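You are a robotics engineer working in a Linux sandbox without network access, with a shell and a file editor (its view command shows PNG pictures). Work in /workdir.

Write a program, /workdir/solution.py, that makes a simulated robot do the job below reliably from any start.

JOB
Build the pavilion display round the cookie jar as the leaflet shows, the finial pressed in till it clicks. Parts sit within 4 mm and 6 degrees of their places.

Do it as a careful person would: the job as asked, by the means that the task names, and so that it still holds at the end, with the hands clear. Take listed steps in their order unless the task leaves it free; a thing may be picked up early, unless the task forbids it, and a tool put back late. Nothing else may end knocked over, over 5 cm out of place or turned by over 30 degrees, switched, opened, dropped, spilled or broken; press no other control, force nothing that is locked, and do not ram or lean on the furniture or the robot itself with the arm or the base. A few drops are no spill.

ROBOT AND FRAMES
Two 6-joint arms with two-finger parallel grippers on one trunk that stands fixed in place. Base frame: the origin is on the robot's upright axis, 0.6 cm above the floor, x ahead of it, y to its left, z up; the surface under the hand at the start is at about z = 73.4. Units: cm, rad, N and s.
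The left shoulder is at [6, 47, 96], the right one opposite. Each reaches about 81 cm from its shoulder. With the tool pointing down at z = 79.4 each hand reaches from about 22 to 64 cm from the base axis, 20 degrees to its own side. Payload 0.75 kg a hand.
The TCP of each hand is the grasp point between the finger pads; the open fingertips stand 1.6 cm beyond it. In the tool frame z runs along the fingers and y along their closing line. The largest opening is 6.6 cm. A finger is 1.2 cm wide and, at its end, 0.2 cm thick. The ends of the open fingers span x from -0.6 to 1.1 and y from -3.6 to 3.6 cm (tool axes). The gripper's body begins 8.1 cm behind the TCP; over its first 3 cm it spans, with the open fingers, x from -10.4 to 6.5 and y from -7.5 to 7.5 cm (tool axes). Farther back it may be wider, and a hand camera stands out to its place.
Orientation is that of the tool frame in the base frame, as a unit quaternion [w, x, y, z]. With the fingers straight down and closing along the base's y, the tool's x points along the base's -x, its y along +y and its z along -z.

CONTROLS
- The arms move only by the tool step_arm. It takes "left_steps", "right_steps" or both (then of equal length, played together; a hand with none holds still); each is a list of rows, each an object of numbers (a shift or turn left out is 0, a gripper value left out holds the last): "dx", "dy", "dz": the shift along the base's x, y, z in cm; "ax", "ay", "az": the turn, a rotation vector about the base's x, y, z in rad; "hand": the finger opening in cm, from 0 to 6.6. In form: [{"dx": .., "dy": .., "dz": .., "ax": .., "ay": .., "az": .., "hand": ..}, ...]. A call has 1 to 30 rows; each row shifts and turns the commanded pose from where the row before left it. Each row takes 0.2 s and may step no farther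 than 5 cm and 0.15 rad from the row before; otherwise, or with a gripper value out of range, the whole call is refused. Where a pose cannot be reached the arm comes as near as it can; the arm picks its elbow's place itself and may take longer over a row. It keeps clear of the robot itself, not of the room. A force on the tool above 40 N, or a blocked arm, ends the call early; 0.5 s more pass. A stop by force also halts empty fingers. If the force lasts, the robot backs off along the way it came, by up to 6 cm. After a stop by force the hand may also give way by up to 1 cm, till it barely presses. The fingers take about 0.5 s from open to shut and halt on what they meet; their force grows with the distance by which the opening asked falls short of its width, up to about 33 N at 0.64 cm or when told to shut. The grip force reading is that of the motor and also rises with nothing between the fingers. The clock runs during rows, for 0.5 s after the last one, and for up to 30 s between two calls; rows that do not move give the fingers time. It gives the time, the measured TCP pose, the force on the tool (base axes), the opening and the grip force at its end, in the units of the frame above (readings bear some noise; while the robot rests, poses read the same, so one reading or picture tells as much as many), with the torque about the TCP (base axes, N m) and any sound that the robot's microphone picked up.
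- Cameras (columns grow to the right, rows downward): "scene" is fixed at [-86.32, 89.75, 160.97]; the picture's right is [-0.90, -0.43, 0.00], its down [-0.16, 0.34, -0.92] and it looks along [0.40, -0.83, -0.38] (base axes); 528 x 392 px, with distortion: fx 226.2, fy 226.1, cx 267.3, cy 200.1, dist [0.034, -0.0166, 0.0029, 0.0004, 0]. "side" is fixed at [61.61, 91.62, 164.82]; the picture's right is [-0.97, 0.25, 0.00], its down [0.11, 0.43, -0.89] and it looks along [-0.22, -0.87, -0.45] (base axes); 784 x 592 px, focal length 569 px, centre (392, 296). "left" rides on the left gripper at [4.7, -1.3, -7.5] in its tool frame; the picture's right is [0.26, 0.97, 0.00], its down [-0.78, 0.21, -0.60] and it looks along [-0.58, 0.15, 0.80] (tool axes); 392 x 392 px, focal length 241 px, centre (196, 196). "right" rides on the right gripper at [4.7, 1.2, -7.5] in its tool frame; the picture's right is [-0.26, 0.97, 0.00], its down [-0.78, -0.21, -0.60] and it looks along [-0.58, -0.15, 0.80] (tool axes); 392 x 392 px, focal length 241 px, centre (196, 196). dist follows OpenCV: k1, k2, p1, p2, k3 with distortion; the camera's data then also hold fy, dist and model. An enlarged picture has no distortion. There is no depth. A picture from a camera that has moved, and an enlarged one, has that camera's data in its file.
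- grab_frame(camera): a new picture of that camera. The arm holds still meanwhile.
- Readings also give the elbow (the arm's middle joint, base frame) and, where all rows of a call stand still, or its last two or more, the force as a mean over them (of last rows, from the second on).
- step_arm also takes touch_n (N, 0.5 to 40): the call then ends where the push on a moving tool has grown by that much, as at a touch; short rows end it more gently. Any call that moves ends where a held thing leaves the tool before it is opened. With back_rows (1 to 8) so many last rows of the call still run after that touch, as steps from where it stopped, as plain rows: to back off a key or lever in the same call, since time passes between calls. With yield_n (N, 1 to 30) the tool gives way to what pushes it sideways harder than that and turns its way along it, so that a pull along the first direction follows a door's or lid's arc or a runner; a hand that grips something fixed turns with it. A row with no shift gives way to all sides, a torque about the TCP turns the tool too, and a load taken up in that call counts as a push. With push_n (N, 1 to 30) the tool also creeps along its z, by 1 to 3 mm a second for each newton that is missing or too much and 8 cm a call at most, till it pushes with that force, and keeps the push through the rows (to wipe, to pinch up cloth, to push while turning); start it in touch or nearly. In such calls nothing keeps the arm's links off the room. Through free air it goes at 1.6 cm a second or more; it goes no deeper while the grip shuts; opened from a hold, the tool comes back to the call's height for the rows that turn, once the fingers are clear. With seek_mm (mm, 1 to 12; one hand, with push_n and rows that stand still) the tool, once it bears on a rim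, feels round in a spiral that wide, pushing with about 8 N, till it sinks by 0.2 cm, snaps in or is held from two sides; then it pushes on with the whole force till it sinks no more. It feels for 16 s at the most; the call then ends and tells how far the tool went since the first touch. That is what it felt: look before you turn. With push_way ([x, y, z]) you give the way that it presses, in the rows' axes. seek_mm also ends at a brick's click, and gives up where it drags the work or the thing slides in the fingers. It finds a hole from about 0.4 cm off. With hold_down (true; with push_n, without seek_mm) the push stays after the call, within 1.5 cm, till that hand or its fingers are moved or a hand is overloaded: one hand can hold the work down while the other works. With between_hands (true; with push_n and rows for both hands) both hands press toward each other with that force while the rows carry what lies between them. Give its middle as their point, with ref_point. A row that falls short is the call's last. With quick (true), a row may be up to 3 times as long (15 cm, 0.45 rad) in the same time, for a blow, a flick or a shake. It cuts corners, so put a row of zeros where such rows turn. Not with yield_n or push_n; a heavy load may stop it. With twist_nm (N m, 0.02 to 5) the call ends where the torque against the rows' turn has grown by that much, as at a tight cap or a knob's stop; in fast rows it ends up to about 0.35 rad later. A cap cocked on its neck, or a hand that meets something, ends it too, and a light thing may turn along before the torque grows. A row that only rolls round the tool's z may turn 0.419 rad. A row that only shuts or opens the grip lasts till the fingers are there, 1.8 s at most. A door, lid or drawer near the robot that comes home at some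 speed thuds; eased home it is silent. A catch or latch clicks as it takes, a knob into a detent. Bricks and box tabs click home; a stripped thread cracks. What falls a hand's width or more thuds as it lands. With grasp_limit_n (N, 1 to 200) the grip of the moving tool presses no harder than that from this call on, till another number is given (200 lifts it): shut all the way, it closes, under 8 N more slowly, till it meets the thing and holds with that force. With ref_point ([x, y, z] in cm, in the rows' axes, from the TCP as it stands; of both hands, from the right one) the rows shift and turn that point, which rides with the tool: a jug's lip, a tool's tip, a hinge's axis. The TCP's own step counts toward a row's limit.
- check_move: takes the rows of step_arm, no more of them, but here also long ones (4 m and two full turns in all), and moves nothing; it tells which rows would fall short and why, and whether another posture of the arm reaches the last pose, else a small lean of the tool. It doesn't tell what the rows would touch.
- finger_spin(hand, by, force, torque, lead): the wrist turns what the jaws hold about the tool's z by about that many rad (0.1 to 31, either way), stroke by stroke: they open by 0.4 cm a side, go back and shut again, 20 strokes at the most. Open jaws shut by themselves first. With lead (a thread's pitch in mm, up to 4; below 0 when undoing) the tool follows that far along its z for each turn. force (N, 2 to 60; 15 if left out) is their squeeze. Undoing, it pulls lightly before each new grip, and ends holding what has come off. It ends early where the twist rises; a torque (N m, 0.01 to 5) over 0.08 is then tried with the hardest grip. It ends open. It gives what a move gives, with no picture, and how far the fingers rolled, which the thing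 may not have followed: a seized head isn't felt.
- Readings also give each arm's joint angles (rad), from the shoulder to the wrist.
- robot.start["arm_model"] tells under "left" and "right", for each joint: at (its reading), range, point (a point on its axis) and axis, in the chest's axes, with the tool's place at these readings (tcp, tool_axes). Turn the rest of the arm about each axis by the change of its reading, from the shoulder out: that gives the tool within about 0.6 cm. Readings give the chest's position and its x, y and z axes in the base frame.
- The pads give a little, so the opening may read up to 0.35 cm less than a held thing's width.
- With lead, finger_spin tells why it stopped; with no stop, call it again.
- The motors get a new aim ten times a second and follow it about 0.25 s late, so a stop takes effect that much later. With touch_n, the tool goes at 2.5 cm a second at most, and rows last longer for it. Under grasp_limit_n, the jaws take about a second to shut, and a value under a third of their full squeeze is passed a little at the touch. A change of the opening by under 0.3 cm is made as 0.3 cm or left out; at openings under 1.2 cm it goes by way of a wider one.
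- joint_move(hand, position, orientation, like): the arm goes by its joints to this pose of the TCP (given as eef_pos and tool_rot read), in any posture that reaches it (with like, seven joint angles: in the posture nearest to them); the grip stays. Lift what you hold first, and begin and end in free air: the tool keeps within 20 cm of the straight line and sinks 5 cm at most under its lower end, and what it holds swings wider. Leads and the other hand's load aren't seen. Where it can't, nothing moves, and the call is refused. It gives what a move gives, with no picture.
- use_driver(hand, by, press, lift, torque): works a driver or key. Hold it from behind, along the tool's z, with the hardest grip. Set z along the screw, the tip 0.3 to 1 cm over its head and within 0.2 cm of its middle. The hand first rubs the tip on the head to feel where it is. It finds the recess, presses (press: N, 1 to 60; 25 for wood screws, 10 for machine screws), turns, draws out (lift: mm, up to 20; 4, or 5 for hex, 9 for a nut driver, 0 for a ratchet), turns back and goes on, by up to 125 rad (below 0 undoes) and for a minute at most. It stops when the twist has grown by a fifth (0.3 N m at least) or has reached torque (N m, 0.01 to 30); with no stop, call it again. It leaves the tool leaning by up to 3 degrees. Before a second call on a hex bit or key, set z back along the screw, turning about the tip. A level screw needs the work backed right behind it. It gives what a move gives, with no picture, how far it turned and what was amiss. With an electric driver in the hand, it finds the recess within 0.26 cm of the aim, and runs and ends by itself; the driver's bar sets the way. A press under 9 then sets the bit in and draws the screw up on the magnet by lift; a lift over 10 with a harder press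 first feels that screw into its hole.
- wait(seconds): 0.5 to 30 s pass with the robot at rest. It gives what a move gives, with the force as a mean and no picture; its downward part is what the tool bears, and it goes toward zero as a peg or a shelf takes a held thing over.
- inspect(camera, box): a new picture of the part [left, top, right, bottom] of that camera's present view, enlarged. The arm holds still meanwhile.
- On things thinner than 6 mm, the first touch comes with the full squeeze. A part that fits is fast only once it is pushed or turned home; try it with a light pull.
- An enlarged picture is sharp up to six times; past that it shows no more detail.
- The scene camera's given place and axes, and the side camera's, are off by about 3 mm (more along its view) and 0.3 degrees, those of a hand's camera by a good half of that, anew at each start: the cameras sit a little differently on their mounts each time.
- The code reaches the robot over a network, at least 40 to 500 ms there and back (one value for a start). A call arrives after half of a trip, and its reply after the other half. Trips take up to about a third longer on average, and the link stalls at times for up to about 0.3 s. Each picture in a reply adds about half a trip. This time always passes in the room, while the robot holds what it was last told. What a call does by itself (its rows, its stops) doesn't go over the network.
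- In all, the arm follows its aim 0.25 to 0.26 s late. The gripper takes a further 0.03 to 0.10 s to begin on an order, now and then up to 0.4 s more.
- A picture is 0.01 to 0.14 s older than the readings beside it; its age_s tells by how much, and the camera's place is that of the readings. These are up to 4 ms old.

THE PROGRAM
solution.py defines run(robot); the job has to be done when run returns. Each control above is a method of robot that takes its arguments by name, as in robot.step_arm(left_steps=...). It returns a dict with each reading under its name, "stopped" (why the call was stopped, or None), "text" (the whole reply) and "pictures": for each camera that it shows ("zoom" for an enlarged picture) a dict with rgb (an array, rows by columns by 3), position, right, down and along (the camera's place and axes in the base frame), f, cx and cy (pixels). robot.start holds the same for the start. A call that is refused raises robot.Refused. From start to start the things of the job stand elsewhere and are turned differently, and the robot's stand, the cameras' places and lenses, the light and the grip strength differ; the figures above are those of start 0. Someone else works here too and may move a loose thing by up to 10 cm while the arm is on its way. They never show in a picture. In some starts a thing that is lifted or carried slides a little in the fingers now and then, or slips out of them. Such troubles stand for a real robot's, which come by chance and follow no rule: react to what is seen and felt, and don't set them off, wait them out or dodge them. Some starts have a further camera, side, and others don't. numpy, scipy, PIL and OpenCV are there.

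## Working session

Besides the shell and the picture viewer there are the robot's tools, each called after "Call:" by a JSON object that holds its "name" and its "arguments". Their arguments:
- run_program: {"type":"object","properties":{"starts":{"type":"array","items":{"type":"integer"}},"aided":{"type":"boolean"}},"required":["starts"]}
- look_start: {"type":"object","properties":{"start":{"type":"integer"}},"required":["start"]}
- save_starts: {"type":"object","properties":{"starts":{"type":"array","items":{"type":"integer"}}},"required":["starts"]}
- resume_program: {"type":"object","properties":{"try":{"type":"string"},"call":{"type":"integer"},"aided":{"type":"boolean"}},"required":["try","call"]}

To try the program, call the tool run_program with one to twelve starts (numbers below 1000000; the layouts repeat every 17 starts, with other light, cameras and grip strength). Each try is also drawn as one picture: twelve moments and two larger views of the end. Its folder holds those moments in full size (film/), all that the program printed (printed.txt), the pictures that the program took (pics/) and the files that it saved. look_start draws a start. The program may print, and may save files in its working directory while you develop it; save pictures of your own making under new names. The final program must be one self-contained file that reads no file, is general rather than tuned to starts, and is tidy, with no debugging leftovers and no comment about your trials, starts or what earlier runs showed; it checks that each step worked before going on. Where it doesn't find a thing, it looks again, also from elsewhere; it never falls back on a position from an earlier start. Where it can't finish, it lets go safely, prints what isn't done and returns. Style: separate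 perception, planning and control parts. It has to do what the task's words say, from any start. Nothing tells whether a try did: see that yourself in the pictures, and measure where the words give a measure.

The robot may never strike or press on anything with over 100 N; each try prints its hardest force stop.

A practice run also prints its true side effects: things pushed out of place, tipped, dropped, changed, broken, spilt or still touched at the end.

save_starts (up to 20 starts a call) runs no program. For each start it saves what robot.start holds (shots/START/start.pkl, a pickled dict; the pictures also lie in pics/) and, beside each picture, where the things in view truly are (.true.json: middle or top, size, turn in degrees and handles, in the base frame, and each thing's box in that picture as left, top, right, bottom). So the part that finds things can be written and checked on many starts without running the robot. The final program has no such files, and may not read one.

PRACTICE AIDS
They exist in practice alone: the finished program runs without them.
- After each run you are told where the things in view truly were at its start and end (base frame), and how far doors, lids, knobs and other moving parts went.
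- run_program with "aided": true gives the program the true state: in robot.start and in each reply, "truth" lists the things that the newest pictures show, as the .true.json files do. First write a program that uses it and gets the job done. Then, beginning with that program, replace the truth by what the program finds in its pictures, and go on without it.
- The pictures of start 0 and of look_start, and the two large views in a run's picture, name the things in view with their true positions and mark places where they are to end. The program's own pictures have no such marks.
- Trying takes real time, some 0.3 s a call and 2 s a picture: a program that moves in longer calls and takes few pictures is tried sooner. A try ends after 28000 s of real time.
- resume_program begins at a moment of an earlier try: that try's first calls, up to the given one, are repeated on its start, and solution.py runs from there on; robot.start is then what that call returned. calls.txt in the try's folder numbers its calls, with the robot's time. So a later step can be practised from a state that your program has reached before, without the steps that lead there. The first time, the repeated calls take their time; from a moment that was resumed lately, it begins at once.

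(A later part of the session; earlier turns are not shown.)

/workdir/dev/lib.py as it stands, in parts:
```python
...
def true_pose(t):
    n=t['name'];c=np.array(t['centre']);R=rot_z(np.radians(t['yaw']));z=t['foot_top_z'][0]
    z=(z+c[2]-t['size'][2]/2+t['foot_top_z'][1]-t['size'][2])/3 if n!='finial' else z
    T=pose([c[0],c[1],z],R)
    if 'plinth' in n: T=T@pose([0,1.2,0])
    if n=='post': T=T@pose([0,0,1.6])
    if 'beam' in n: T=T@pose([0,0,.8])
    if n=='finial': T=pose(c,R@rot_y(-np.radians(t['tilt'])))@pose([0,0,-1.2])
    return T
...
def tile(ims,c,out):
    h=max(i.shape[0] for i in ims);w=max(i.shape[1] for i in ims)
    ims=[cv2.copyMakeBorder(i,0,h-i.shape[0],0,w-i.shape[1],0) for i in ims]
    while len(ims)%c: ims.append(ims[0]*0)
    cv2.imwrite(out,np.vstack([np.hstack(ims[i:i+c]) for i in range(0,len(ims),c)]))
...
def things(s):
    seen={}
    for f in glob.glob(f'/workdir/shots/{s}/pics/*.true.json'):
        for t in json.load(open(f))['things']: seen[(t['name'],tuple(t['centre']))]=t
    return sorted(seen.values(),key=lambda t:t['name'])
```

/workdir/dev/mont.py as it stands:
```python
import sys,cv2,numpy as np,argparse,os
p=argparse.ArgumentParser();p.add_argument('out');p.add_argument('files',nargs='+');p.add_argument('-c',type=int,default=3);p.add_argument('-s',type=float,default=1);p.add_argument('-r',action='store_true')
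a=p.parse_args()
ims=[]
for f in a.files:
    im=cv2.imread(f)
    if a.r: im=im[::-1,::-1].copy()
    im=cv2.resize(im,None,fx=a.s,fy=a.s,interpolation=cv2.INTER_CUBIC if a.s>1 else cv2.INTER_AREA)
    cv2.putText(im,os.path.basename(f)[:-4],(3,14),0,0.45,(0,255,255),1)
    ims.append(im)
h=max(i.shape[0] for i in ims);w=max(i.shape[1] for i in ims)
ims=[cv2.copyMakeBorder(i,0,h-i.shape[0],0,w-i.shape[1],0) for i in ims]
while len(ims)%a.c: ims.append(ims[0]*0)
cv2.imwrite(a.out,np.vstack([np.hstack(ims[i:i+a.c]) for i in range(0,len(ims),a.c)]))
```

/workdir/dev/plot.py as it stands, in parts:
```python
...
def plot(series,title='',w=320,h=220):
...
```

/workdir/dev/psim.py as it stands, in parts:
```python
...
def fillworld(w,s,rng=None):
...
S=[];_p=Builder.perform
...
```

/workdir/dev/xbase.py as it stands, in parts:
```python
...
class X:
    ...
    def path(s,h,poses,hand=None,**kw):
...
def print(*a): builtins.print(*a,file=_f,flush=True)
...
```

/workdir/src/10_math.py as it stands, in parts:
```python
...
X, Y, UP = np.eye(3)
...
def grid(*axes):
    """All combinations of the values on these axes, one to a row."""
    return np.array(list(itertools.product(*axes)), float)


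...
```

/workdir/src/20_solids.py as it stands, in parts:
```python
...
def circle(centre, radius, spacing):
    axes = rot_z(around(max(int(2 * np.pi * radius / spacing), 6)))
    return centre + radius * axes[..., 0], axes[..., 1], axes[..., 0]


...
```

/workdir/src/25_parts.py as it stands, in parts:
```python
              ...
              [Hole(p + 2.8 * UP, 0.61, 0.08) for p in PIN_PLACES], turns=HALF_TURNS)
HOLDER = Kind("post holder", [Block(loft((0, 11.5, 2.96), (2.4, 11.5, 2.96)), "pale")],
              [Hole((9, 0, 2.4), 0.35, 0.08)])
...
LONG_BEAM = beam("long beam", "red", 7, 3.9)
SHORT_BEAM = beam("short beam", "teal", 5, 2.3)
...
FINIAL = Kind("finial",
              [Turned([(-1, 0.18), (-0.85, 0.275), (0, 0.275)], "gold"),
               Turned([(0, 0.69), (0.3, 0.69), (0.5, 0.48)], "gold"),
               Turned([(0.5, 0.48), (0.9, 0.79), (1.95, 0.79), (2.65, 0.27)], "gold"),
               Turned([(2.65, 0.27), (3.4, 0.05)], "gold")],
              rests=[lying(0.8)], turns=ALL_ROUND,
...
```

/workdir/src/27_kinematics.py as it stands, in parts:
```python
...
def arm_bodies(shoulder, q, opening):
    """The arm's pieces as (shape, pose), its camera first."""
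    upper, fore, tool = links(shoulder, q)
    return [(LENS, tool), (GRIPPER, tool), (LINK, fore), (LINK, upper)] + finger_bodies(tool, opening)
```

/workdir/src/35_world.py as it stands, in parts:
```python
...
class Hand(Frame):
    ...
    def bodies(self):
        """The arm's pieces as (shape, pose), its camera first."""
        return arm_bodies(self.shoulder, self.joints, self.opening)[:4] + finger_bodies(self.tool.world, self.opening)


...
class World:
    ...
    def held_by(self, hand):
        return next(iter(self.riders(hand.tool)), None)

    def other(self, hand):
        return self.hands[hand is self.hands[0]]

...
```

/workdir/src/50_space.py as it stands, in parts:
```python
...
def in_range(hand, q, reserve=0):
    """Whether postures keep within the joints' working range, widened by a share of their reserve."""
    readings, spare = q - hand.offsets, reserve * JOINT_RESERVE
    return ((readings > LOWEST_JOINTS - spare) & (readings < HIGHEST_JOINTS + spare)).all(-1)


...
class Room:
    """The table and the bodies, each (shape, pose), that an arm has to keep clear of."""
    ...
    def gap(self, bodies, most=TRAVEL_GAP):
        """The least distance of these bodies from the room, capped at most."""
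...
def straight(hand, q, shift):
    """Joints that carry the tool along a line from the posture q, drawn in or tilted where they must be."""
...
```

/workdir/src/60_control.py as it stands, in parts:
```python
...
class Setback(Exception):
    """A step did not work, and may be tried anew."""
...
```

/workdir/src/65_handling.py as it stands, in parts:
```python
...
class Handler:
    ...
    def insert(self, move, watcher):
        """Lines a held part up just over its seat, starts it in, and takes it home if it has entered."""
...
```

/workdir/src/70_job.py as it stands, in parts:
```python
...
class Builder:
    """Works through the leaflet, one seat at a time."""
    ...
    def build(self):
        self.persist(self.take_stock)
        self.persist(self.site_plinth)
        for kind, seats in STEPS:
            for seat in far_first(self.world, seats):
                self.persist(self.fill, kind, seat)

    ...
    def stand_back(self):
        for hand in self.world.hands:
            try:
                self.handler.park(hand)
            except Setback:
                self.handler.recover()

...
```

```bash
# =============================================================================
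# Control: looking about, and picking up, setting down and drawing along the parts
# =============================================================================


class Handler:
    """Carries out planned moves and strokes with both arms, and checks each by sight and touch."""

    JUST_GRIPPED = spread((0.2, 0.06, 0.2), 0.04)

    def __init__(self, robot, world):
        self.world, self.vision = world, Vision(robot, world)
        self.arms = {hand: Arm(robot, world, hand) for hand in world.hands}

    # ---- Getting about

    def travel(self, hand, goal):
        """Takes a hand to a posture, if there is a clear route; tells whether there was."""
        arm, path = self.arms[hand], route(self.world, hand, goal) if in_range(hand, goal, 0.8) else None
        if path is not None:
            arm.follow(path, 0.6 if self.world.held_by(hand) else 1.0)
            if arm.adrift:
                arm.anchor()
        return path is not None

    def park(self, hand):
        """Draws an arm back; the other one makes way if it has to."""
        return (np.abs(PARKED - hand.joints).max() < 0.1 or self.travel(hand, PARKED)
                or self.travel(self.world.other(hand), PARKED) and self.travel(hand, PARKED))

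    def reach(self, hand, goal):
        """Takes a hand to a posture, with the other arm out of its way."""
        self.park(self.world.other(hand))
        if not self.travel(hand, goal):
            raise Setback(f"the {hand.name} arm has no clear way")

    def recover(self):
        """Notes what has left the fingers, and frees an arm that was stopped."""
        for hand, arm in self.arms.items():
            with suppress(Setback):
                if arm.adrift:
                    arm.follow(straight(hand, hand.joints, 5 * UP), 0.3)
            with suppress(Setback):
                if arm.adrift:
                    arm.anchor()
            if self.world.held_by(hand) and hand.opening < 0.35:
                self.world.lose(self.world.held_by(hand))

    # ---- Looking

    def wake(self):
        """Raises both arms from where they start, and parks them."""
        for hand, arm in self.arms.items():
            arm.anchor()
            arm.follow(straight(hand, hand.joints, max(self.world.level + TALLEST + 4 - hand.world[2, 3], 1) * UP))
        for hand, arm in self.arms.items():
            arm.follow(np.linspace(hand.joints, PARKED, 30))

    def look(self, hand, spot, elevation=1.35):
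        """Looks at a spot on the table from high up, if the hand can."""
        posture = lookout(self.world, hand, spot, elevation)
        if posture is not None:
            self.reach(hand, posture)
            self.arms[hand].grip(WIDEST)
            self.vision.review(self.vision.shoot(hand))

    def survey(self):
        for hand in self.world.hands[::-1]:
            for spot, elevation in BEATS[hand.name]:
                self.look(hand, spot, elevation)

    def search(self, part):
        """Looks from one place after another till a lost thing is found."""
        for hand, spot in search_spots(self.world, part):
            if not part.known:
                self.look(hand, spot)

    def confirm(self, hand, part):
        """Makes sure that a part ahead of a hand is still where the hand is going."""
        before = part.world
        seen = self.vision.review(self.vision.shoot(hand))
        change = twist_to(before, part.world)
        missed = [link for link in part.chain() if isinstance(link, Part) and link not in seen]
        if part in missed:
            self.world.lose(missed[-1])
        if part in missed or norm(change[:3]) > 2 or norm(change[3:]) > 0.3:
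            raise Setback(f"the {part.kind.name} is not where it was")

    def post_watcher(self, move):
        """Brings the free hand's camera to where it sees a move's end from the side; None if it cannot."""
        watcher = self.world.other(move.hand)
        for posture in watching_postures(self.world, move):
            self.arms[watcher].grip(WIDEST)
            if self.travel(watcher, posture):
                self.vision.review(self.vision.shoot(watcher))
                return watcher
        return None

    def pictures(self, move, watcher):
        pictures = [self.vision.shoot(move.hand)]
        if watcher:
            pictures.insert(0, self.vision.zoom(watcher, scene_of(self.world, move), 1))
        return pictures

    def measure(self, move, watcher):
        """Looks at a held part and at its seat, with its own hand's camera and the watcher's."""
        seen = self.vision.watch(move.part, move.base, self.pictures(move, watcher))
        if move.part not in seen:
            raise Setback(f"the {move.part.kind.name} does not show in the fingers")
        if watcher and len(seen) == 1:
            self.world.lose(move.base)
            raise Setback(f"the {move.base.kind.name} is not where it was")

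    # ---- Moving parts

    def carry(self, move):
        """Makes a move. A part that cannot be set down as planned is put back."""
        part = move.part
        back = last = move._replace(base=part.parent, place=part.local)
        self.take(move)
        for leg in (move, move, back, back):
            try:
                self.lift(last)
                last = leg
                self.lay_down(leg) if leg.base is self.world.table else self.seat(leg)
                return
            except Setback:
                self.recover()
                if part.parent is not move.hand.tool:
                    raise
        self.abandon(move)
        raise Setback(f"the {part.kind.name} could not be set down properly")

    def take(self, move):
        """Brings the fingers round a part and shuts them."""
        hand, part, arm, kind = move.hand, move.part, self.arms[move.hand], move.part.kind

        def tool(back):
            return withdrawn(part.world @ move.grasp, back)

        self.reach(hand, hand.posture(tool(standoff(kind))))
        arm.grip(move.opening)
        for back in (standoff(kind) - 2, 0):
            self.confirm(hand, part)
            arm.settle(tool((tool(0) - hand.tool.world)[:3, 3] @ tool(0)[:3, 2]), [FINGERTIP], 0.3)
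            if arm.glide(tool(back), 0.9) > 0.45:
                raise Setback(f"the fingers met something on the way to the {kind.name}")
        arm.settle(tool(0), [FINGERTIP], 0.15)
        arm.grip(0)
        if abs(hand.opening - move.width) > 0.5:
            arm.grip(move.opening)
            raise Setback(f"the fingers missed the {kind.name}")
        slip = twist_to(pose(), inverse(hand.tool.world) @ tool(0)) * (1, 0, 1, 0, 1, 0)
        self.world.put(part, hand.tool, hand.tool.world @ twisted(pose(), slip) @ inverse(move.grasp), self.JUST_GRIPPED)
        arm.clicked = False

    def lift(self, move):
        """Raises a held part clear of a move's end, if it is there."""
        off = misfit(self.world, move)
        if norm(off[:, :2]).min() < 3:
            rise = beyond(entry_depth(self.world, move) + 1.3, off[:, 2].min())
            self.arms[move.hand].glide(shifted(move.hand.tool.world, rise * UP), 0.7, 15)

    def lay_down(self, move):
        world, hand, part, arm = self.world, move.hand, move.part, self.arms[move.hand]
        self.vision.watch(part, None, self.pictures(move, None))
        self.reach(hand, hand.posture(holding(world, move, HOVER)))
        self.vision.watch(part, None, self.pictures(move, None))
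        arm.glide(holding(world, move, 0.6), 0.9)
        if not self.lower(move):
            raise Setback(f"something lies under the {part.kind.name}")
        arm.release(move.opening)
        world.put_on_table(part, part.kind.resting(part.world, world.level), 0.3, 0.1)
        arm.glide(withdrawn(hand.tool.world, standoff(part.kind)), 1.7, 15)
        self.confirm(hand, part)

    def seat(self, move):
        """Brings a held part over its seat, first above all that stands there, and works it in."""
        world, hand, part = self.world, move.hand, move.part
        high, low = hover_heights(world, move)
        self.vision.watch(part, None, self.pictures(move, None))
        self.reach(hand, hand.posture(holding(world, move, high)))
        before = move.base.world
        watcher = self.post_watcher(move)
        if not move.base.known or norm(twist_to(before, move.base.world) * (1, 1, 1, 8, 8, 8)) > 3:
            raise Setback(f"the {move.base.kind.name} is not where it was")
        self.arms[hand].glide(holding(world, move, low), 2.5)
        for _ in range(5):
            self.measure(move, watcher)
            if self.insert(move, watcher):
                return self.let_go(move, watcher)
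            self.lift(move)
        raise Setback(f"the {part.kind.name} would not go in")

    def insert(self, move, watcher):
        """Lines a held part up just over its seat, starts it in, and takes it home if it has entered."""
        world, arm, part, kind = self.world, self.arms[move.hand], move.part, move.part.kind
        height = max(misfit(world, move)[:, 2].mean(), kind.lead + 1)
        arm.settle(holding(world, move, height), apply(part.local, kind.mates), 0.4)
        arm.glide(holding(world, move, kind.lead + 0.6), 1.2)
        self.measure(move, watcher)
        arm.settle(holding(world, move, kind.lead + 0.35), apply(part.local, kind.mates), kind.play)
        arm.glide(holding(world, move, kind.lead - 0.45), 0.3, 4)
        self.measure(move, watcher)
        off = misfit(world, move)
        if norm(off[:, :2]).max() > 0.4 or off[:, 2].max() > kind.lead - 0.15:
            return False
        if kind is FINIAL:
            arm.glide(holding(world, move, -1.2), 0.25, 29, till_click=True)
            return arm.clicked
        return self.lower(move)

    def lower(self, move):
        """Lowers a held part till it bears; tells whether that is at its place."""
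        self.arms[move.hand].glide(holding(self.world, move, -0.25), 0.5, 4)
        return misfit(self.world, move)[:, 2].mean() < 0.35

    def let_go(self, move, watcher):
        """Opens the fingers, draws them back, and checks that the part sits in its seat."""
        world, hand, part, arm = self.world, move.hand, move.part, self.arms[move.hand]
        arm.release(move.opening)
        world.put(part, move.base, destination(world, move), Vision.UNSETTLED)
        clicked = part.kind is FINIAL and arm.clicked
        part.seat = move.place if clicked else None
        arm.glide(withdrawn(hand.tool.world, standoff(part.kind)), 1.7, 15)
        pictures = self.pictures(move, watcher)
        self.vision.watch(None, move.base, pictures)
        verdicts = [self.vision.track(part, picture) for picture in pictures]
        if not clicked and (False in verdicts or True not in verdicts):
            world.lose(part)
            raise Setback(f"the {part.kind.name} does not show where it was put")
        if not clicked and not fits(world, move):
            raise Setback(f"the {part.kind.name} is not home")
        world.put(part, move.base, destination(world, move), World.IN_SEAT)
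        part.seat = move.place
        for picture in pictures:
            self.vision.track(part, picture)

    def abandon(self, move):
        """Lowers a held part onto whatever is below it, and lets go."""
        hand, arm = move.hand, self.arms[move.hand]
        with suppress(Setback):
            arm.glide(shifted(hand.tool.world, (self.world.level - move.part.skin[:, 2].min()) * UP), 0.5, 4)
        self.world.lose(move.part)
        arm.release(move.opening)
        arm.glide(withdrawn(hand.tool.world, standoff(move.part.kind)), 1.7, 15)

    def draw(self, stroke):
        """Bears on a part with the shut fingertips and draws it along the table."""
        hand, part, arm = stroke.hand, stroke.part, self.arms[stroke.hand]
        self.reach(hand, hand.posture(shifted(part.world @ stroke.tool, 4 * UP)))
        self.confirm(hand, part)
        arm.grip(0)
        tool = part.world @ stroke.tool
        arm.settle(shifted(tool, 3 * UP), [FINGERTIP], 0.2)
        arm.glide(shifted(tool, -0.3 * UP), 0.5, 4)
        part.local = shifted(part.local, stroke.shift)
        self.world.lose(part)
        arm.adrift = True
        arm.follow(straight(hand, hand.joints, stroke.shift), 0.1, push_n=4, push_way=[0, 0, -1])
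        self.recover()


EOF
cat > /tmp/e.py <<'EOF'
import sys;sys.path.insert(0,'/workdir/dev')
from ed import *
between('''def fits(part, seat):''','''def seated(''','')
sub('''def scene_of(world, move):''','''def fits(world, move):
    """Whether a move's part lies at its destination."""
    T = destination(world, move)
    off = twist_to(T, move.part.kind.nearest_copy(move.part.world, T))
    return norm(off[:3]) < 0.35 and norm(off[3:]) < 0.08


def holding(world, move, height):
    """The pose of the tool that holds a move's part at a height over its destination."""
    return shifted(destination(world, move), height * UP) @ inverse(move.part.local)


def entry_depth(world, move):
    return 0 if move.base is world.table else move.part.kind.lead


def hover_heights(world, move):
    """Heights over its seat at which a part clears all on the base, and the seat alone."""
    kind = move.part.kind
    above_all = world.shape_of(move.base).high[2] + 1 - apply(move.place, kind.corners)[:, 2].min()
    heights = np.arange(kind.lead + HOVER, max(above_all, kind.lead + HOVER) + 0.5)
    reachable = in_range(move.hand, move.hand.posture(np.array([holding(world, move, h) for h in heights])))
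    return max(heights[reachable], default=heights[0]), heights[0]


def scene_of(world, move):''')
between('''def watching_posture(world, move):''','''# Stretches of the table''','''def watching_postures(world, move):
    """Yields postures for the free arm from which it sees a move's part go in, the best first."""
    hand, kind, T = move.hand, move.part.kind, destination(world, move)
    tool = T @ inverse(move.part.local)
    postures = hand.posture(np.array([tool, hand.tool.world, withdrawn(tool, standoff(kind))]))
    busy = [body for q in postures if np.isfinite(q).all() for body in arm_bodies(hand.shoulder, q, move.opening)]
    points = apply(T, np.vstack([some(kind.skin, 24), np.repeat(kind.mates + kind.lead * UP, 12 // len(kind.mates), 0)]))
    for distance, elevation in ((28, 0.35), (36, 0.55), (45, 0.75)):
        posture = viewpoint(world, world.other(hand), points, distance, elevation, 4, busy,
                            [move.part, *bearers(world, move)], heading(tool[:3, 1]) if kind is FINIAL else None)
        if posture is not None:
            yield posture


''')
between('''def search_spots(part):''',None,'''def search_spots(world, part):
    """Spots on the table at which to look for a lost thing, the likeliest first, each with the nearer hand."""
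    spots = grid(np.arange(-72, 40, 22), (28, 50, 72), [0])[:, [1, 0, 2]]
    if part.hint is not None:
        hint = part.hint * (1, 1, 0)
        spots = [hint, *(hint + 12 * rot_z(around(4)) @ X), *spots[np.argsort(norm(spots - hint))]]
    return [(min(world.hands, key=lambda hand: norm(spot - hand.shoulder)), spot) for spot in spots]


''')
between('''    def grip(self, opening):''','''    def relax(self):''','''    def grip(self, opening):
        if abs(opening - self.hand.opening) > 0.3:
            self._send([self.command] * 2, opening)

    def release(self, opening):
        self.relax()
        self.grip(opening)

''')
between('''    def watch(self, load, base, pictures):''','''    def spot(self''','''    def watch(self, load, base, pictures):
        """Follows a held part, if any, and a base with all in its seats, if any; gives those that were seen."""
        things = []
        if base:
            self.world.loosen(base, self.NUDGED / 100)
            things += [base, *(part for part in self.world.riders(base) if part.seat is not None)]
        if load:
            self.world.loosen(load, self.SLID / 16)
            things.append(load)
        return {thing for picture in pictures for thing in things if self.track(thing, picture)}

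''')
sub("            post.parent, post.local = self.holder, seat\n","            post.parent, post.local, post.seat = self.holder, seat, seat\n")
sub('''        seen = set()
        for part in self.world.parts:''','''        if picture.hand not in self.mounted:
            self.find_fingers(picture)
        seen = set()
        for part in self.world.parts:''')
sub('''            self.world.learn(hand.tool, hand.camera, fit)
        return fit.support > 0.75
''','''            self.world.learn(hand.tool, hand.camera, fit)
            self.mounted.add(hand)
''')
sub("        self.gains = {}\n","        self.gains, self.mounted = {}, set()\n")
sub('''        self._read(self.robot.joint_move(hand=self.hand.name, position=T[:3, 3].tolist(),
                                         orientation=np.roll(Rotation.from_matrix(T[:3, :3]).as_quat(), 1).tolist(),
                                         like=np.insert(q * self.signs, 2, 0).tolist()))
''','''        self._call(self.robot.joint_move, hand=self.hand.name, position=T[:3, 3].tolist(),
                   orientation=np.roll(Rotation.from_matrix(T[:3, :3]).as_quat(), 1).tolist(),
                   like=np.insert(q * self.signs, 2, 0).tolist())
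''')
sub('''        reply = self.robot.step_arm(**{self.hand.name + "_steps": rows}, **options)
        self._read(reply)
''','''        reply = self._call(self.robot.step_arm, **{self.hand.name + "_steps": rows}, **options)
''')
sub('''    def anchor(self):''','''    def _call(self, control, **arguments):
        try:
            reply = control(**arguments)
        except self.robot.Refused as refusal:
            raise Setback(f"the {self.hand.name} arm refused a move") from refusal
        self._read(reply)
        return reply

    def anchor(self):''')
EOF
python /tmp/e.py
cat > ../src/70_job.py <<'EOF'
# =============================================================================
# The job
# =============================================================================


class Builder:
    """Works through the leaflet, one seat at a time."""

    MOVES_PER_STEP, SETBACKS_PER_STEP = 16, 7

    def __init__(self, robot):
        self.world = new_world(robot.start)
        self.handler = Handler(robot, self.world)
        self.bounds, self.missing, self.setbacks = None, set(), 0

    def build(self):
        self.persist(self.take_stock)
        self.persist(self.site_plinth)
        for kind, seats in STEPS:
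            for seat in far_first(self.world, seats):
                self.persist(self.fill, kind, seat)

    def persist(self, step, *arguments):
        """Repeats a step till it says that it is done."""
        self.setbacks = 0
        for _ in range(self.MOVES_PER_STEP):
            try:
                if step(*arguments):
                    return
            except Setback:
                self.handler.recover()
                self.setbacks += 1
                if self.setbacks == self.SETBACKS_PER_STEP:
                    raise
        raise Setback("a step made no headway")

    def find_lost(self, needed):
        """Searches for the lost things; for one that was not found before, only if its kind is needed."""
        for part in self.world.parts:
            if part.parent is None and (part not in self.missing or part.kind in needed):
                self.handler.search(part)
        self.missing = set(self.world.riders(None))
        if not self.world.plinth.known:
            raise Setback("the plinth cannot be found")

    def take_stock(self):
        self.handler.wake()
        self.handler.survey()
        self.find_lost([PLINTH])
        self.bounds = extent(self.world)
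        return True

    def site_plinth(self):
        """Makes one move toward having the plinth within reach; tells whether no more is to be done."""
        self.find_lost([PLINTH])
        shift, in_the_way = better_site(self.world)
        if in_the_way:
            action = clearing_move(self.world, in_the_way[0], shift, self.bounds)
        else:
            action = plinth_stroke(self.world, shift) if shift.any() else None
        if action:
            self.perform(action)
        return action is None

    def fill(self, kind, seat):
        """Makes one move toward filling a seat; tells whether it is filled."""
        world = self.world
        if not filled(world, seat):
            self.find_lost([PLINTH, kind, HOLDER] if kind is POST else [PLINTH, kind])
            parts = [part for part in world.of_kind(kind) if part.known and not seated(world, part)]
            if not parts:
                raise Setback(f"no {kind.name} can be found")
            action = next_move(world, parts, seat, self.bounds, self.setbacks) or fetching_stroke(world, parts)
            if action is None:
                raise Setback(f"no {kind.name} can be brought to its seat")
            self.perform(action)
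        return filled(world, seat)

    def perform(self, action):
        (self.handler.carry if isinstance(action, Move) else self.handler.draw)(action)

    def stand_back(self):
        for hand in self.world.hands:
            try:
                self.handler.park(hand)
            except Setback:
                self.handler.recover()

    def undone(self):
        return [kind.name for kind, seats in STEPS for seat in seats if not filled(self.world, seat)]


def run(robot):
    builder = Builder(robot)
    try:
        builder.build()
        print("The pavilion is built, and the finial has clicked in.")
    except Setback as setback:
        print(f"Stopped, because {setback}. Not in place: {', '.join(builder.undone())}.")
    builder.stand_back()
EOF
cat > /tmp/e.py <<'EOF'
import sys;sys.path.insert(0,'/workdir/dev')
from ed import *
sub('''def bearers(world, move):''','''def filled(world, seat):
    return any(seated(world, part) and norm((part.seat - seat)[:3, 3]) < 0.5 for part in world.parts)


def bearers(world, move):''')
sub('''and the things in its way; or None."""''','''and the things in its way."""''')
sub('''< easy + 1:
        return None''','''< easy + 1:
        return np.zeros(3), []''')
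sub('''    return None if best is None or not shifts[best].any() else (shifts[best], in_the_way(shifts[best]))''','''    return (np.zeros(3), []) if best is None or not shifts[best].any() else (shifts[best], in_the_way(shifts[best]))''')
sub('''def site_costs(world, sites):''','''def fetching_stroke(world, parts):
    """A stroke that draws one of these parts, which no hand can take, nearer; or None."""
    strokes = (beam_stroke(world, part) for part in parts if part.kind in (LONG_BEAM, SHORT_BEAM))
    return next(filter(None, strokes), None)


def site_costs(world, sites):''')
EOF
python /tmp/e.py
cat > psim.py <<'EOF'
from lib import *
from contextlib import suppress
def fillworld(w,s,rng=None):
    th=things(s);w.table.local=pose(true_pose([t for t in th if 'plinth' in t['name']][0])[2,3]*UP)
    for h in w.hands:
        if rng: h.offsets=rng.normal(0,1,6)*np.radians([1,.7,.7,3,1.5,2.5])
        w.move(h,PARKED-h.offsets)
    for t in th:
        k=kind_of(t)
        if k is POST: continue
        p=[p for p in w.of_kind(k) if not p.known][0];w.put_on_table(p,k.resting(true_pose(t),w.level),0,0)
    lf=w.of_kind(LEAFLET)[0]
    if not lf.known:
        P=np.vstack([p.skin for p in w.parts if p.known]);x=P[np.abs(P[:,1]+45)<23,0].max()
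        w.put_on_table(lf,pose([x+11.5,-45,w.level],rot_z(-np.pi/2)),0,0)
    for p in w.riders(None):
        for s2 in list(range(s%17,62,17))+[170000+s%17]:
            t2=things(s2);c=[t for t in t2 if kind_of(t) is p.kind];pl=[t for t in t2 if 'plinth' in t['name']]
            for t in c if pl else []:
                T=p.kind.resting(w.plinth.world@inverse(true_pose(pl[0]))@true_pose(t),w.level)
                if not p.known and all(norm(T[:3,3]-q.world[:3,3])>4 for q in w.of_kind(p.kind) if q.known): w.put_on_table(p,T,0,0)
o=[]
def go(a,q):
    if not in_range(a.hand,q,1): raise Setback('range'+str(np.round(q-a.hand.offsets,2)))
    a.world.move(a.hand,q-a.hand.offsets)
def follow(a,path,pace=1,**k):
    go(a,path[-1])
    if k:
        st=S[-1];p=st.part;p.parent=a.world.table;p.local=shifted(inverse(p.parent.world)@p.local,-st.shift);c=apply(st.tool,FINGERTIP)*[1,0,0]*(p.kind is not PLINTH)
        for j in range(20):
            r=p.world[:3,:3]@c;d=st.shift/20;rho=p.kind.high[0]**2/4;om=np.cross(r,d)/(rho+r@r)*UP;p.local=twisted(p.local,np.r_[d-np.cross(om,r),om])
def glide(a,T,*x,**k): go(a,a.hand.posture(T));a.clicked=bool(k);return 0
def grip(a,w): a.hand.opening=w or (S[-1].width if isinstance(S[-1],Move) else 0)
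Arm.follow=follow;Arm.glide=glide;Arm.settle=glide;Arm.grip=grip;Arm.relax=lambda a:0;Arm.anchor=lambda a:setattr(a,'adrift',False)
Vision.shoot=Vision.zoom=lambda *a:1;Vision.review=Vision.watch=lambda v,*a:set(v.world.parts);Vision.track=lambda *a:True
Handler.wake=Handler.survey=Handler.search=lambda *a:0
S=[];_p=Builder.perform
def ln(T): return angle_between(T[:3,2],-UP)
def perform(b,m):
    S.append(m);k=m.part.kind
    if isinstance(m,Move): o.append(f"{k.name[:2]}:{m.hand.name[0]}{m.cost:.0f}({ln(m.part.world@m.grasp):.1f}"+(f">{ln(m.base.world@m.place@m.grasp):.1f}" if k is FINIAL else '')+f"){'' if m.base is b.world.plinth else '*'}")
    else: o.append(f"DRAW-{k.name[:2]}:{m.hand.name[0]}{m.shift[:2].round()}")
    _p(b,m)
Builder.perform=perform
def sb(s,*a): Exception.__init__(s,*a);x='<'+a[0].upper()+'>';x in o[-3:] or o.append(x)
Setback.__init__=sb
_w=Handler.post_watcher
def pw(h,m):
    r=_w(h,m)
    if not r: o.append('NOWATCH')
    elif norm(r.camera.world[:3,3]-destination(h.world,m)[:3,3])>50: o.append('far')
    return r
Handler.post_watcher=pw
_k=Handler.park
Handler.park=lambda h,x:_k(h,x) or o.append('NOPARK')
if __name__=='__main__':
  for s in map(int,sys.argv[1:]):
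    class R: start=pickle.load(open(f'../shots/{s}/start.pkl','rb'))
    B=Builder(R);fillworld(B.world,s,np.random.default_rng(s));t0=time.time();o.clear()
    try: B.build();ok='ok'
    except Setback: ok='FAIL'
    B.stand_back();print(s,ok,f'{time.time()-t0:.0f}s',' '.join(o),flush=True)
EOF
sed -i 's/^from collections import namedtuple/from collections import namedtuple\nfrom contextlib import suppress/' ../src/10_math.py
(timeout 550 python psim.py 0 1 2 3 4 5 6 7 8 > /tmp/a.txt 2>&1 & timeout 550 python psim.py 9 10 11 12 13 14 15 16 > /tmp/b.txt 2>&1; wait); cat /tmp/a.txt /tmp/b.txt
```

```text
0 ok 7s co:r0(0.1) po:r0(0.1) po:r0(0.1) po:r0(0.3) po:r1(0.5) lo:r0(0.0) lo:r6(0.6)* lo:r0(0.1) sh:r0(0.1) DRAW-sh:r[-7. -4.] sh:r1(0.5) wi:r0(0.0) st:r0(0.0) fi:l7(0.3>0.3)* fi:r3(0.9>0.7)
1 FAIL 8s co:r0(0.1) po:r0(0.3) po:r1(0.4) po:l0(0.1) po:l2(0.5) DRAW-lo:r[-4. -3.] lo:r8(0.5) DRAW-lo:l[-5.  2.] lo:l12(0.8)* lo:r3(0.6) <THE RIGHT ARM HAS NO CLEAR WAY> lo:r3(0.6) lo:r5(0.6) lo:r7(0.6) <THE RIGHT ARM HAS NO CLEAR WAY> lo:r5(0.6) lo:r6(0.6) lo:r5(0.6) <THE RIGHT ARM HAS NO CLEAR WAY>
2 ok 12s st:r0(0.0)* lo:r2(0.5)* DRAW-pl:r[-12.  -2.] co:r0(0.1) po:r1(0.5) po:r1(0.6) po:l2(0.8) po:r5(0.9) lo:r7(0.5)* lo:r3(0.7) lo:l4(0.1)* lo:r1(0.4) sh:r2(0.3) DRAW-sh:l[-5.  6.] sh:l4(0.5)* sh:r0(0.1) wi:r1(0.4) st:r5(0.0)* st:r2(0.8) fi:r4(0.1>1.4)
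3 FAIL 6s co:r0(0.3) po:l2(0.6) po:l1(0.3) po:r5(0.9) po:l4(0.9) lo:r4(0.7) lo:l5(0.5)* lo:r1(0.3) sh:l4(0.6) <NO SHORT BEAM CAN BE BROUGHT TO ITS SEAT>
4 ok 21s co:r0(0.0) po:r0(0.0) po:r0(0.1) po:r1(0.3) po:r1(0.5) lo:l4(0.3)* lo:r1(0.3) DRAW-lo:r[-5. -2.] lo:r2(0.4) sh:r0(0.0) sh:r4(0.6) wi:r0(0.0) st:r0(0.1) <NO FINIAL CAN BE BROUGHT TO ITS SEAT> fi:r8(0.3>0.3)* fi:r3(0.6>1.0)
5 FAIL 5s co:r0(0.1) po:r1(0.6) po:l2(0.6) po:r3(0.8) po:r5(0.9) lo:l5(0.3)* lo:r1(0.4) <NO LONG BEAM CAN BE BROUGHT TO ITS SEAT>
6 ok 9s co:r0(0.0) po:l1(0.4) po:r2(0.6) po:l0(0.1) po:l1(0.4) lo:l1(0.4) DRAW-lo:l[-3.  4.] lo:l19(0.1)* lo:l16(0.8)* lo:r7(0.6) sh:l3(0.6) sh:l4(0.6) wi:r1(0.1) st:r1(0.3) fi:l2(0.6>1.0)
7 ok 7s co:r1(0.3) po:l2(0.6) po:r2(0.6) po:l0(0.1) po:l2(0.5) lo:l1(0.5) lo:l10(0.3)* lo:r3(0.4) sh:l5(0.9) DRAW-sh:l[-7.  4.] sh:l1(0.4) wi:r1(0.5) st:r2(0.6) fi:l3(0.6>1.0)
8 FAIL 31s co:r0(0.1) po:r2(0.8) po:l1(0.4) po:r5(1.1) po:l6(0.9) lo:l5(0.1)* lo:r1(0.4) lo:l5(0.8) sh:l3(0.9) DRAW-sh:l[-6.  6.] sh:l4(0.3)* sh:r0(0.0) wi:r1(0.3) st:r1(0.6) fi:l7(0.6>0.6)* <THE LEFT ARM HAS NO CLEAR WAY> fi:l7(0.6>0.6)* fi:l7(0.6>0.6)* fi:l7(0.6>0.6)* <THE LEFT ARM HAS NO CLEAR WAY> fi:l7(0.6>0.6)* fi:l7(0.6>0.6)* fi:l7(0.6>0.6)* <THE LEFT ARM HAS NO CLEAR WAY> fi:l7(0.6>0.6)* fi:l7(0.6>0.6)* fi:l7(0.6>0.6)* <THE LEFT ARM HAS NO CLEAR WAY> fi:l7(0.6>0.6)* fi:l7(0.6>0.6)* fi:l7(0.6>0.6)* <THE LEFT ARM HAS NO CLEAR WAY> fi:l7(0.6>0.6)* fi:l7(0.6>0.6)* fi:l7(0.6>0.6)* <THE LEFT ARM HAS NO CLEAR WAY> <A STEP MADE NO HEADWAY>
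9 ok 8s co:r0(0.1) po:r1(0.6) po:r0(0.3) po:r1(0.4) po:r2(0.6) lo:l7(0.1)* lo:r2(0.6) lo:l5(0.5)* lo:r0(0.1) sh:l5(0.3)* sh:r2(0.4) DRAW-sh:l[-8.  0.] sh:l4(0.5)* sh:r0(0.1) wi:r1(0.5) st:r2(0.6) fi:l6(0.0>0.0)* fi:r2(0.6>1.0)
10 ok 8s co:r0(0.1) po:r0(0.1) po:r0(0.3) po:r1(0.5) po:r2(0.6) lo:r0(0.0) lo:r4(0.4) DRAW-sh:l[-5.  1.] sh:l5(0.5)* sh:r0(0.1) DRAW-sh:r[-7. -3.] sh:r1(0.3) wi:r0(0.0) st:r0(0.0) fi:l6(0.1>0.1)* fi:r2(0.6>1.0)
11 FAIL 15s co:r0(0.1) po:r0(0.0) po:r0(0.0) po:r0(0.1) po:r0(0.1) lo:r1(0.4) lo:r3(0.6) DRAW-sh:r[-4. -3.] sh:r4(0.6) <NO SHORT BEAM CAN BE BROUGHT TO ITS SEAT>
12 FAIL 19s co:r0(0.0) po:r1(0.5) po:r2(0.6) po:l0(0.3) po:l4(0.9) lo:l3(0.7) DRAW-lo:l[-7.  4.] DRAW-lo:l[-5.  1.] DRAW-lo:l[-5.  2.] DRAW-lo:l[-5.  1.] <NO LONG BEAM CAN BE BROUGHT TO ITS SEAT>
13 ok 6s co:r0(0.0) po:r0(0.1) po:r0(0.3) po:r1(0.4) po:r2(0.6) lo:r0(0.0) lo:r5(0.8) sh:r5(0.8) sh:l5(0.1)* sh:r2(0.6) wi:r0(0.1) st:r0(0.1) fi:r4(0.3>1.3)
14 FAIL 8s DRAW-pl:r[-4.  0.] co:r1(0.5) po:l2(0.6) po:r2(0.6) po:l0(0.1) po:l1(0.6) lo:r6(0.0)* lo:r3(0.7) lo:l2(0.6) sh:l1(0.5) DRAW-sh:l[-7.  4.] sh:l5(0.9) wi:r7(0.5)* wi:r2(0.8) <NO STEEP ROOF CAN BE BROUGHT TO ITS SEAT>
15 ok 8s co:r0(0.1) po:r0(0.0) po:r0(0.1) po:r0(0.3) po:r1(0.5) lo:l4(0.3)* lo:r0(0.1) lo:l4(0.3)* lo:r0(0.3) sh:l4(0.3)* sh:r0(0.1) sh:r6(0.8) wi:r0(0.0) st:r0(0.1) fi:r4(0.6>1.0)
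16 FAIL 14s co:r1(0.5) po:r1(0.6) po:r3(0.8) po:l1(0.5) po:r5(0.9) lo:l6(0.5)* lo:r2(0.6) lo:l8(0.0)* lo:r3(0.5) sh:l8(0.0)* sh:r5(0.5) DRAW-sh:l[-5.  7.] sh:l5(0.3)* sh:l2(0.8) wi:r0(0.1) st:r1(0.3) <NO FINIAL CAN BE BROUGHT TO ITS SEAT>
```

```bash
cd /workdir/dev; python - <<'EOF'
s=open('psim.py').read()
s=s.replace("if __name__=='__main__':",'''def plot(B,name):
    w=B.world;im=np.full((330,560,3),255,np.uint8);P=lambda p:np.c_[230-p[:,1]*3.8,380-p[:,0]*3.8].astype(np.int32)
    for p in w.parts:
        if p.known: cv2.polylines(im,[cv2.convexHull(P(p.skin))],True,{LONG_BEAM:(0,0,255),SHORT_BEAM:(160,160,0),FINIAL:(0,160,255)}.get(p.kind,(90,90,90)),1+(p.parent is w.table and bool(p.kind.grips)))
    for h in w.hands:
        for r in(60,70): cv2.circle(im,tuple(P(h.shoulder[None])[0].tolist()),int(r*3.8),(255,200,200))
    g=grid(np.arange(15,100,2),np.arange(-85,60,2))
    for p in P(g[(g@B.bounds[:,:2].T+B.bounds[:,2]<0).all(1)]): cv2.circle(im,tuple(p.tolist()),0,(0,200,0))
    cv2.putText(im,str(name),(5,20),0,.7,0);cv2.imwrite(f'/tmp/p{name}.png',im)
if __name__=='__main__':''').replace("    B.stand_back();print(","    plot(B,s);B.stand_back();print(")
s=s.replace("S.append(m);k=m.part.kind","S.append(m);k=m.part.kind\n    if len(S)>6 and all(x.part is m.part for x in S[-7:]): b.setbacks=6;raise Setback('loop')")
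open('psim.py','w').write(s)
EOF
(python psim.py 1 3 4 5 6 > /tmp/a.txt 2>&1 & python psim.py 8 11 12 14 16 > /tmp/b.txt 2>&1; wait); python mont.py ../pics/m.png /tmp/p{1,3,5,6,8,11,12,14,16}.png -c 3
```

```text
(no output)
```

View /workdir/pics/m.png

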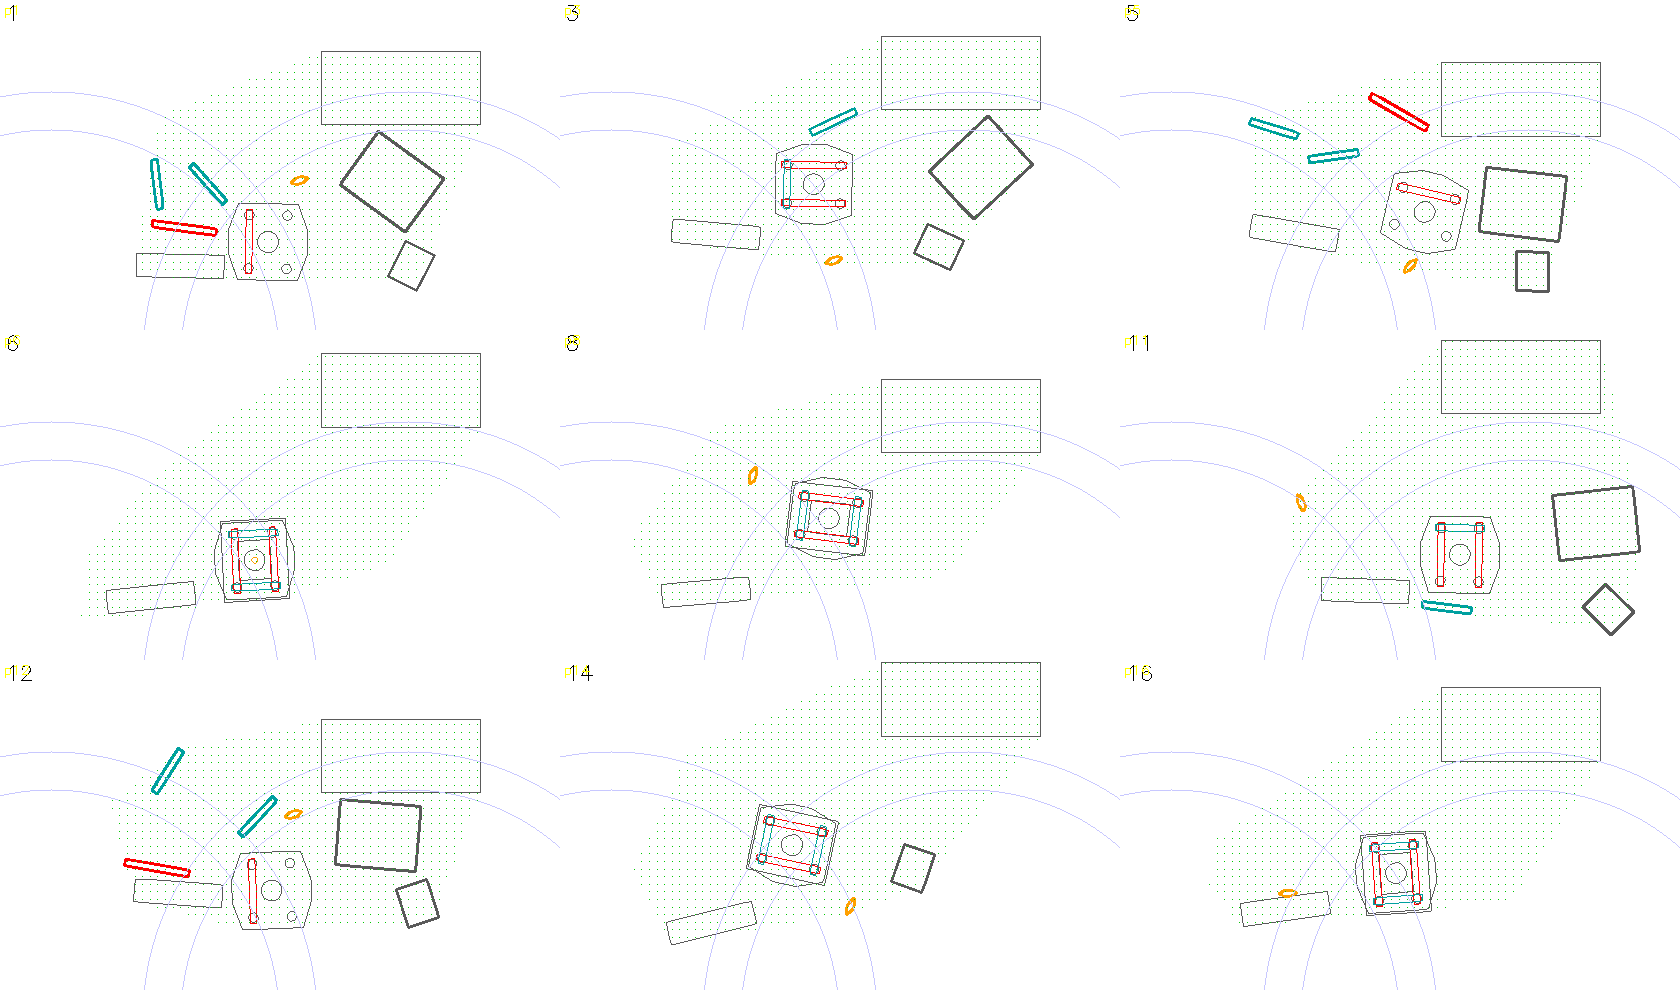

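```bash
cd /workdir/dev; cat > /tmp/d.py <<'EOF'
import sys;sys.path.insert(0,'/workdir/dev')
from psim import *
import lib
for s in(16,50,170016):
    print([(t['name'],t['centre'],t['yaw'],t['tilt'],t['foot_top_z']) for t in things(s) if t['name'] in('finial','post holder')])
print([(s,[(t['centre'],round(t['centre'][2]-min(x['foot_top_z'][0] for x in things(s)),1)) for t in things(s) if t['name']=='finial']) for s in range(17)])
_r=lib.route
def r(w,h,g):
    p=_r(w,h,g)
    if p is None:
        load=w.held_by(h);room=Room(w.level,w.things([load]),w.other(h).bodies())
        for q in(h.joints,g):
            P=straight(h,q,25*UP);print(q-h.offsets,in_range(h,P,1).astype(int),np.round([room.gap(arm_bodies(h.shoulder,x,h.opening)) for x in P],1))
        raise KeyError
    return p
lib.route=r
for s in(1,8):
    class R: start=pickle.load(open(f'../shots/{s}/start.pkl','rb'))
    B=Builder(R);fillworld(B.world,s,np.random.default_rng(s))
    try: B.build()
    except KeyError: pass
ims=[]
for s in(16,50,170016):
  for f in glob.glob(f'../shots/{s}/pics/*.true.json'):
    for t in json.load(open(f))['things']:
        if t['name']=='finial' and 'scene' not in f:
            b=t['box'];c=((b[0]+b[2])/2,(b[1]+b[3])/2);ims.append(cv2.resize(cv2.getRectSubPix(cv2.imread(f.replace('.true.json','.png')),(120,120),c),None,fx=3,fy=3,interpolation=cv2.INTER_CUBIC))
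tile(ims,4,'../pics/m.png')
EOF
python /tmp/d.py
```

```text
[('finial', [38.6, 16.4, 75.5], -87.0, 90, [74.7, 76.3]), ('post holder', [34.5, 17.0, 75.9], -82.0, 0, [74.7, 77.1])]
[('finial', [38.6, 16.4, 74.2], -87.0, 90, [73.4, 75.0]), ('post holder', [34.5, 17.0, 74.6], -82.0, 0, [73.4, 75.8])]
[('finial', [38.6, 16.4, 74.5], -87.0, 90, [73.7, 75.3]), ('post holder', [34.5, 17.0, 74.9], -82.0, 0, [73.7, 76.1])]
[(0, [([52.7, 8.0, 74.1], 0.8)]), (1, [([52.5, -18.4, 74.7], 0.8)]), (2, [([34.5, -28.2, 75.3], 0.8)]), (3, [([31.4, -11.5, 75.2], 0.8)]), (4, [([27.1, -32.4, 74.4], 0.8)]), (5, [([30.1, -15.9, 75.6], 0.8)]), (6, [([37.5, 20.3, 74.1], 0.8)]), (7, [([41.4, 32.8, 75.2], 0.9)]), (8, [([61.8, 9.7, 73.9], 0.8)]), (9, [([39.9, 20.1, 74.4], 0.8)]), (10, [([43.4, 14.9, 74.7], 0.8)]), (11, [([54.6, 12.9, 74.4], 1.0)]), (12, [([59.4, -16.8, 75.2], 0.8)]), (13, []), (14, [([35.1, -15.9, 75.5], 0.8)]), (15, [([33.3, -12.5, 74.6], 0.8)]), (16, [([38.6, 16.4, 75.5], 0.8)])]
[ 0.009 -0.657  1.996 -0.015  1.599 -0.024] [1 1 1 1 1 1 1 1 1 1 1 1 1 1 1 1 1 1] [2.5 2.5 2.5 2.5 2.5 2.5 2.5 2.5 2.5 2.5 2.5 2.5 2.5 2.5 2.5 2.5 2.5 2.5]
[ 0.955  0.925  1.065  0.444  0.649 -0.819] [1 1 1 1 1 1 1 1 1 1 1 1 1 1 1 1 1 1] [1.6 0.7 0.9 1.7 2.3 2.4 2.5 2.5 2.5 2.5 2.5 2.5 2.5 2.5 2.5 2.5 2.5 2.5]
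[-0.608  1.06   0.993  0.325  0.623 -0.494] [1 1 1 1 1 1 1 1 1 1 1 1 1 1 1 1 1 1] [1.6 2.5 2.5 2.5 2.5 2.5 2.5 2.5 2.5 2.5 2.5 2.5 2.5 2.5 2.5 2.5 2.5 2.5]
[-0.666  0.843  1.376 -0.668  1.159  1.991] [1 1 1 1 1 1 1 1 1 1 1 1 1 1 1 1 1 1] [1.6 1.1 0.5 1.1 2.  2.5 2.5 2.5 2.5 2.5 2.5 2.5 2.5 2.5 2.5 2.5 2.5 2.5]Traceback (most recent call last):
  File "/tmp/d.py", line 27, in <module>
    b=t['box'];c=((b[0]+b[2])/2,(b[1]+b[3])/2);ims.append(cv2.resize(cv2.getRectSubPix(cv2.imread(f.replace('.true.json','.png')),(120,120),c),None,fx=3,fy=3,interpolation=cv2.INTER_CUBIC))
      ~^^^^^^^
KeyError: 'box'
```

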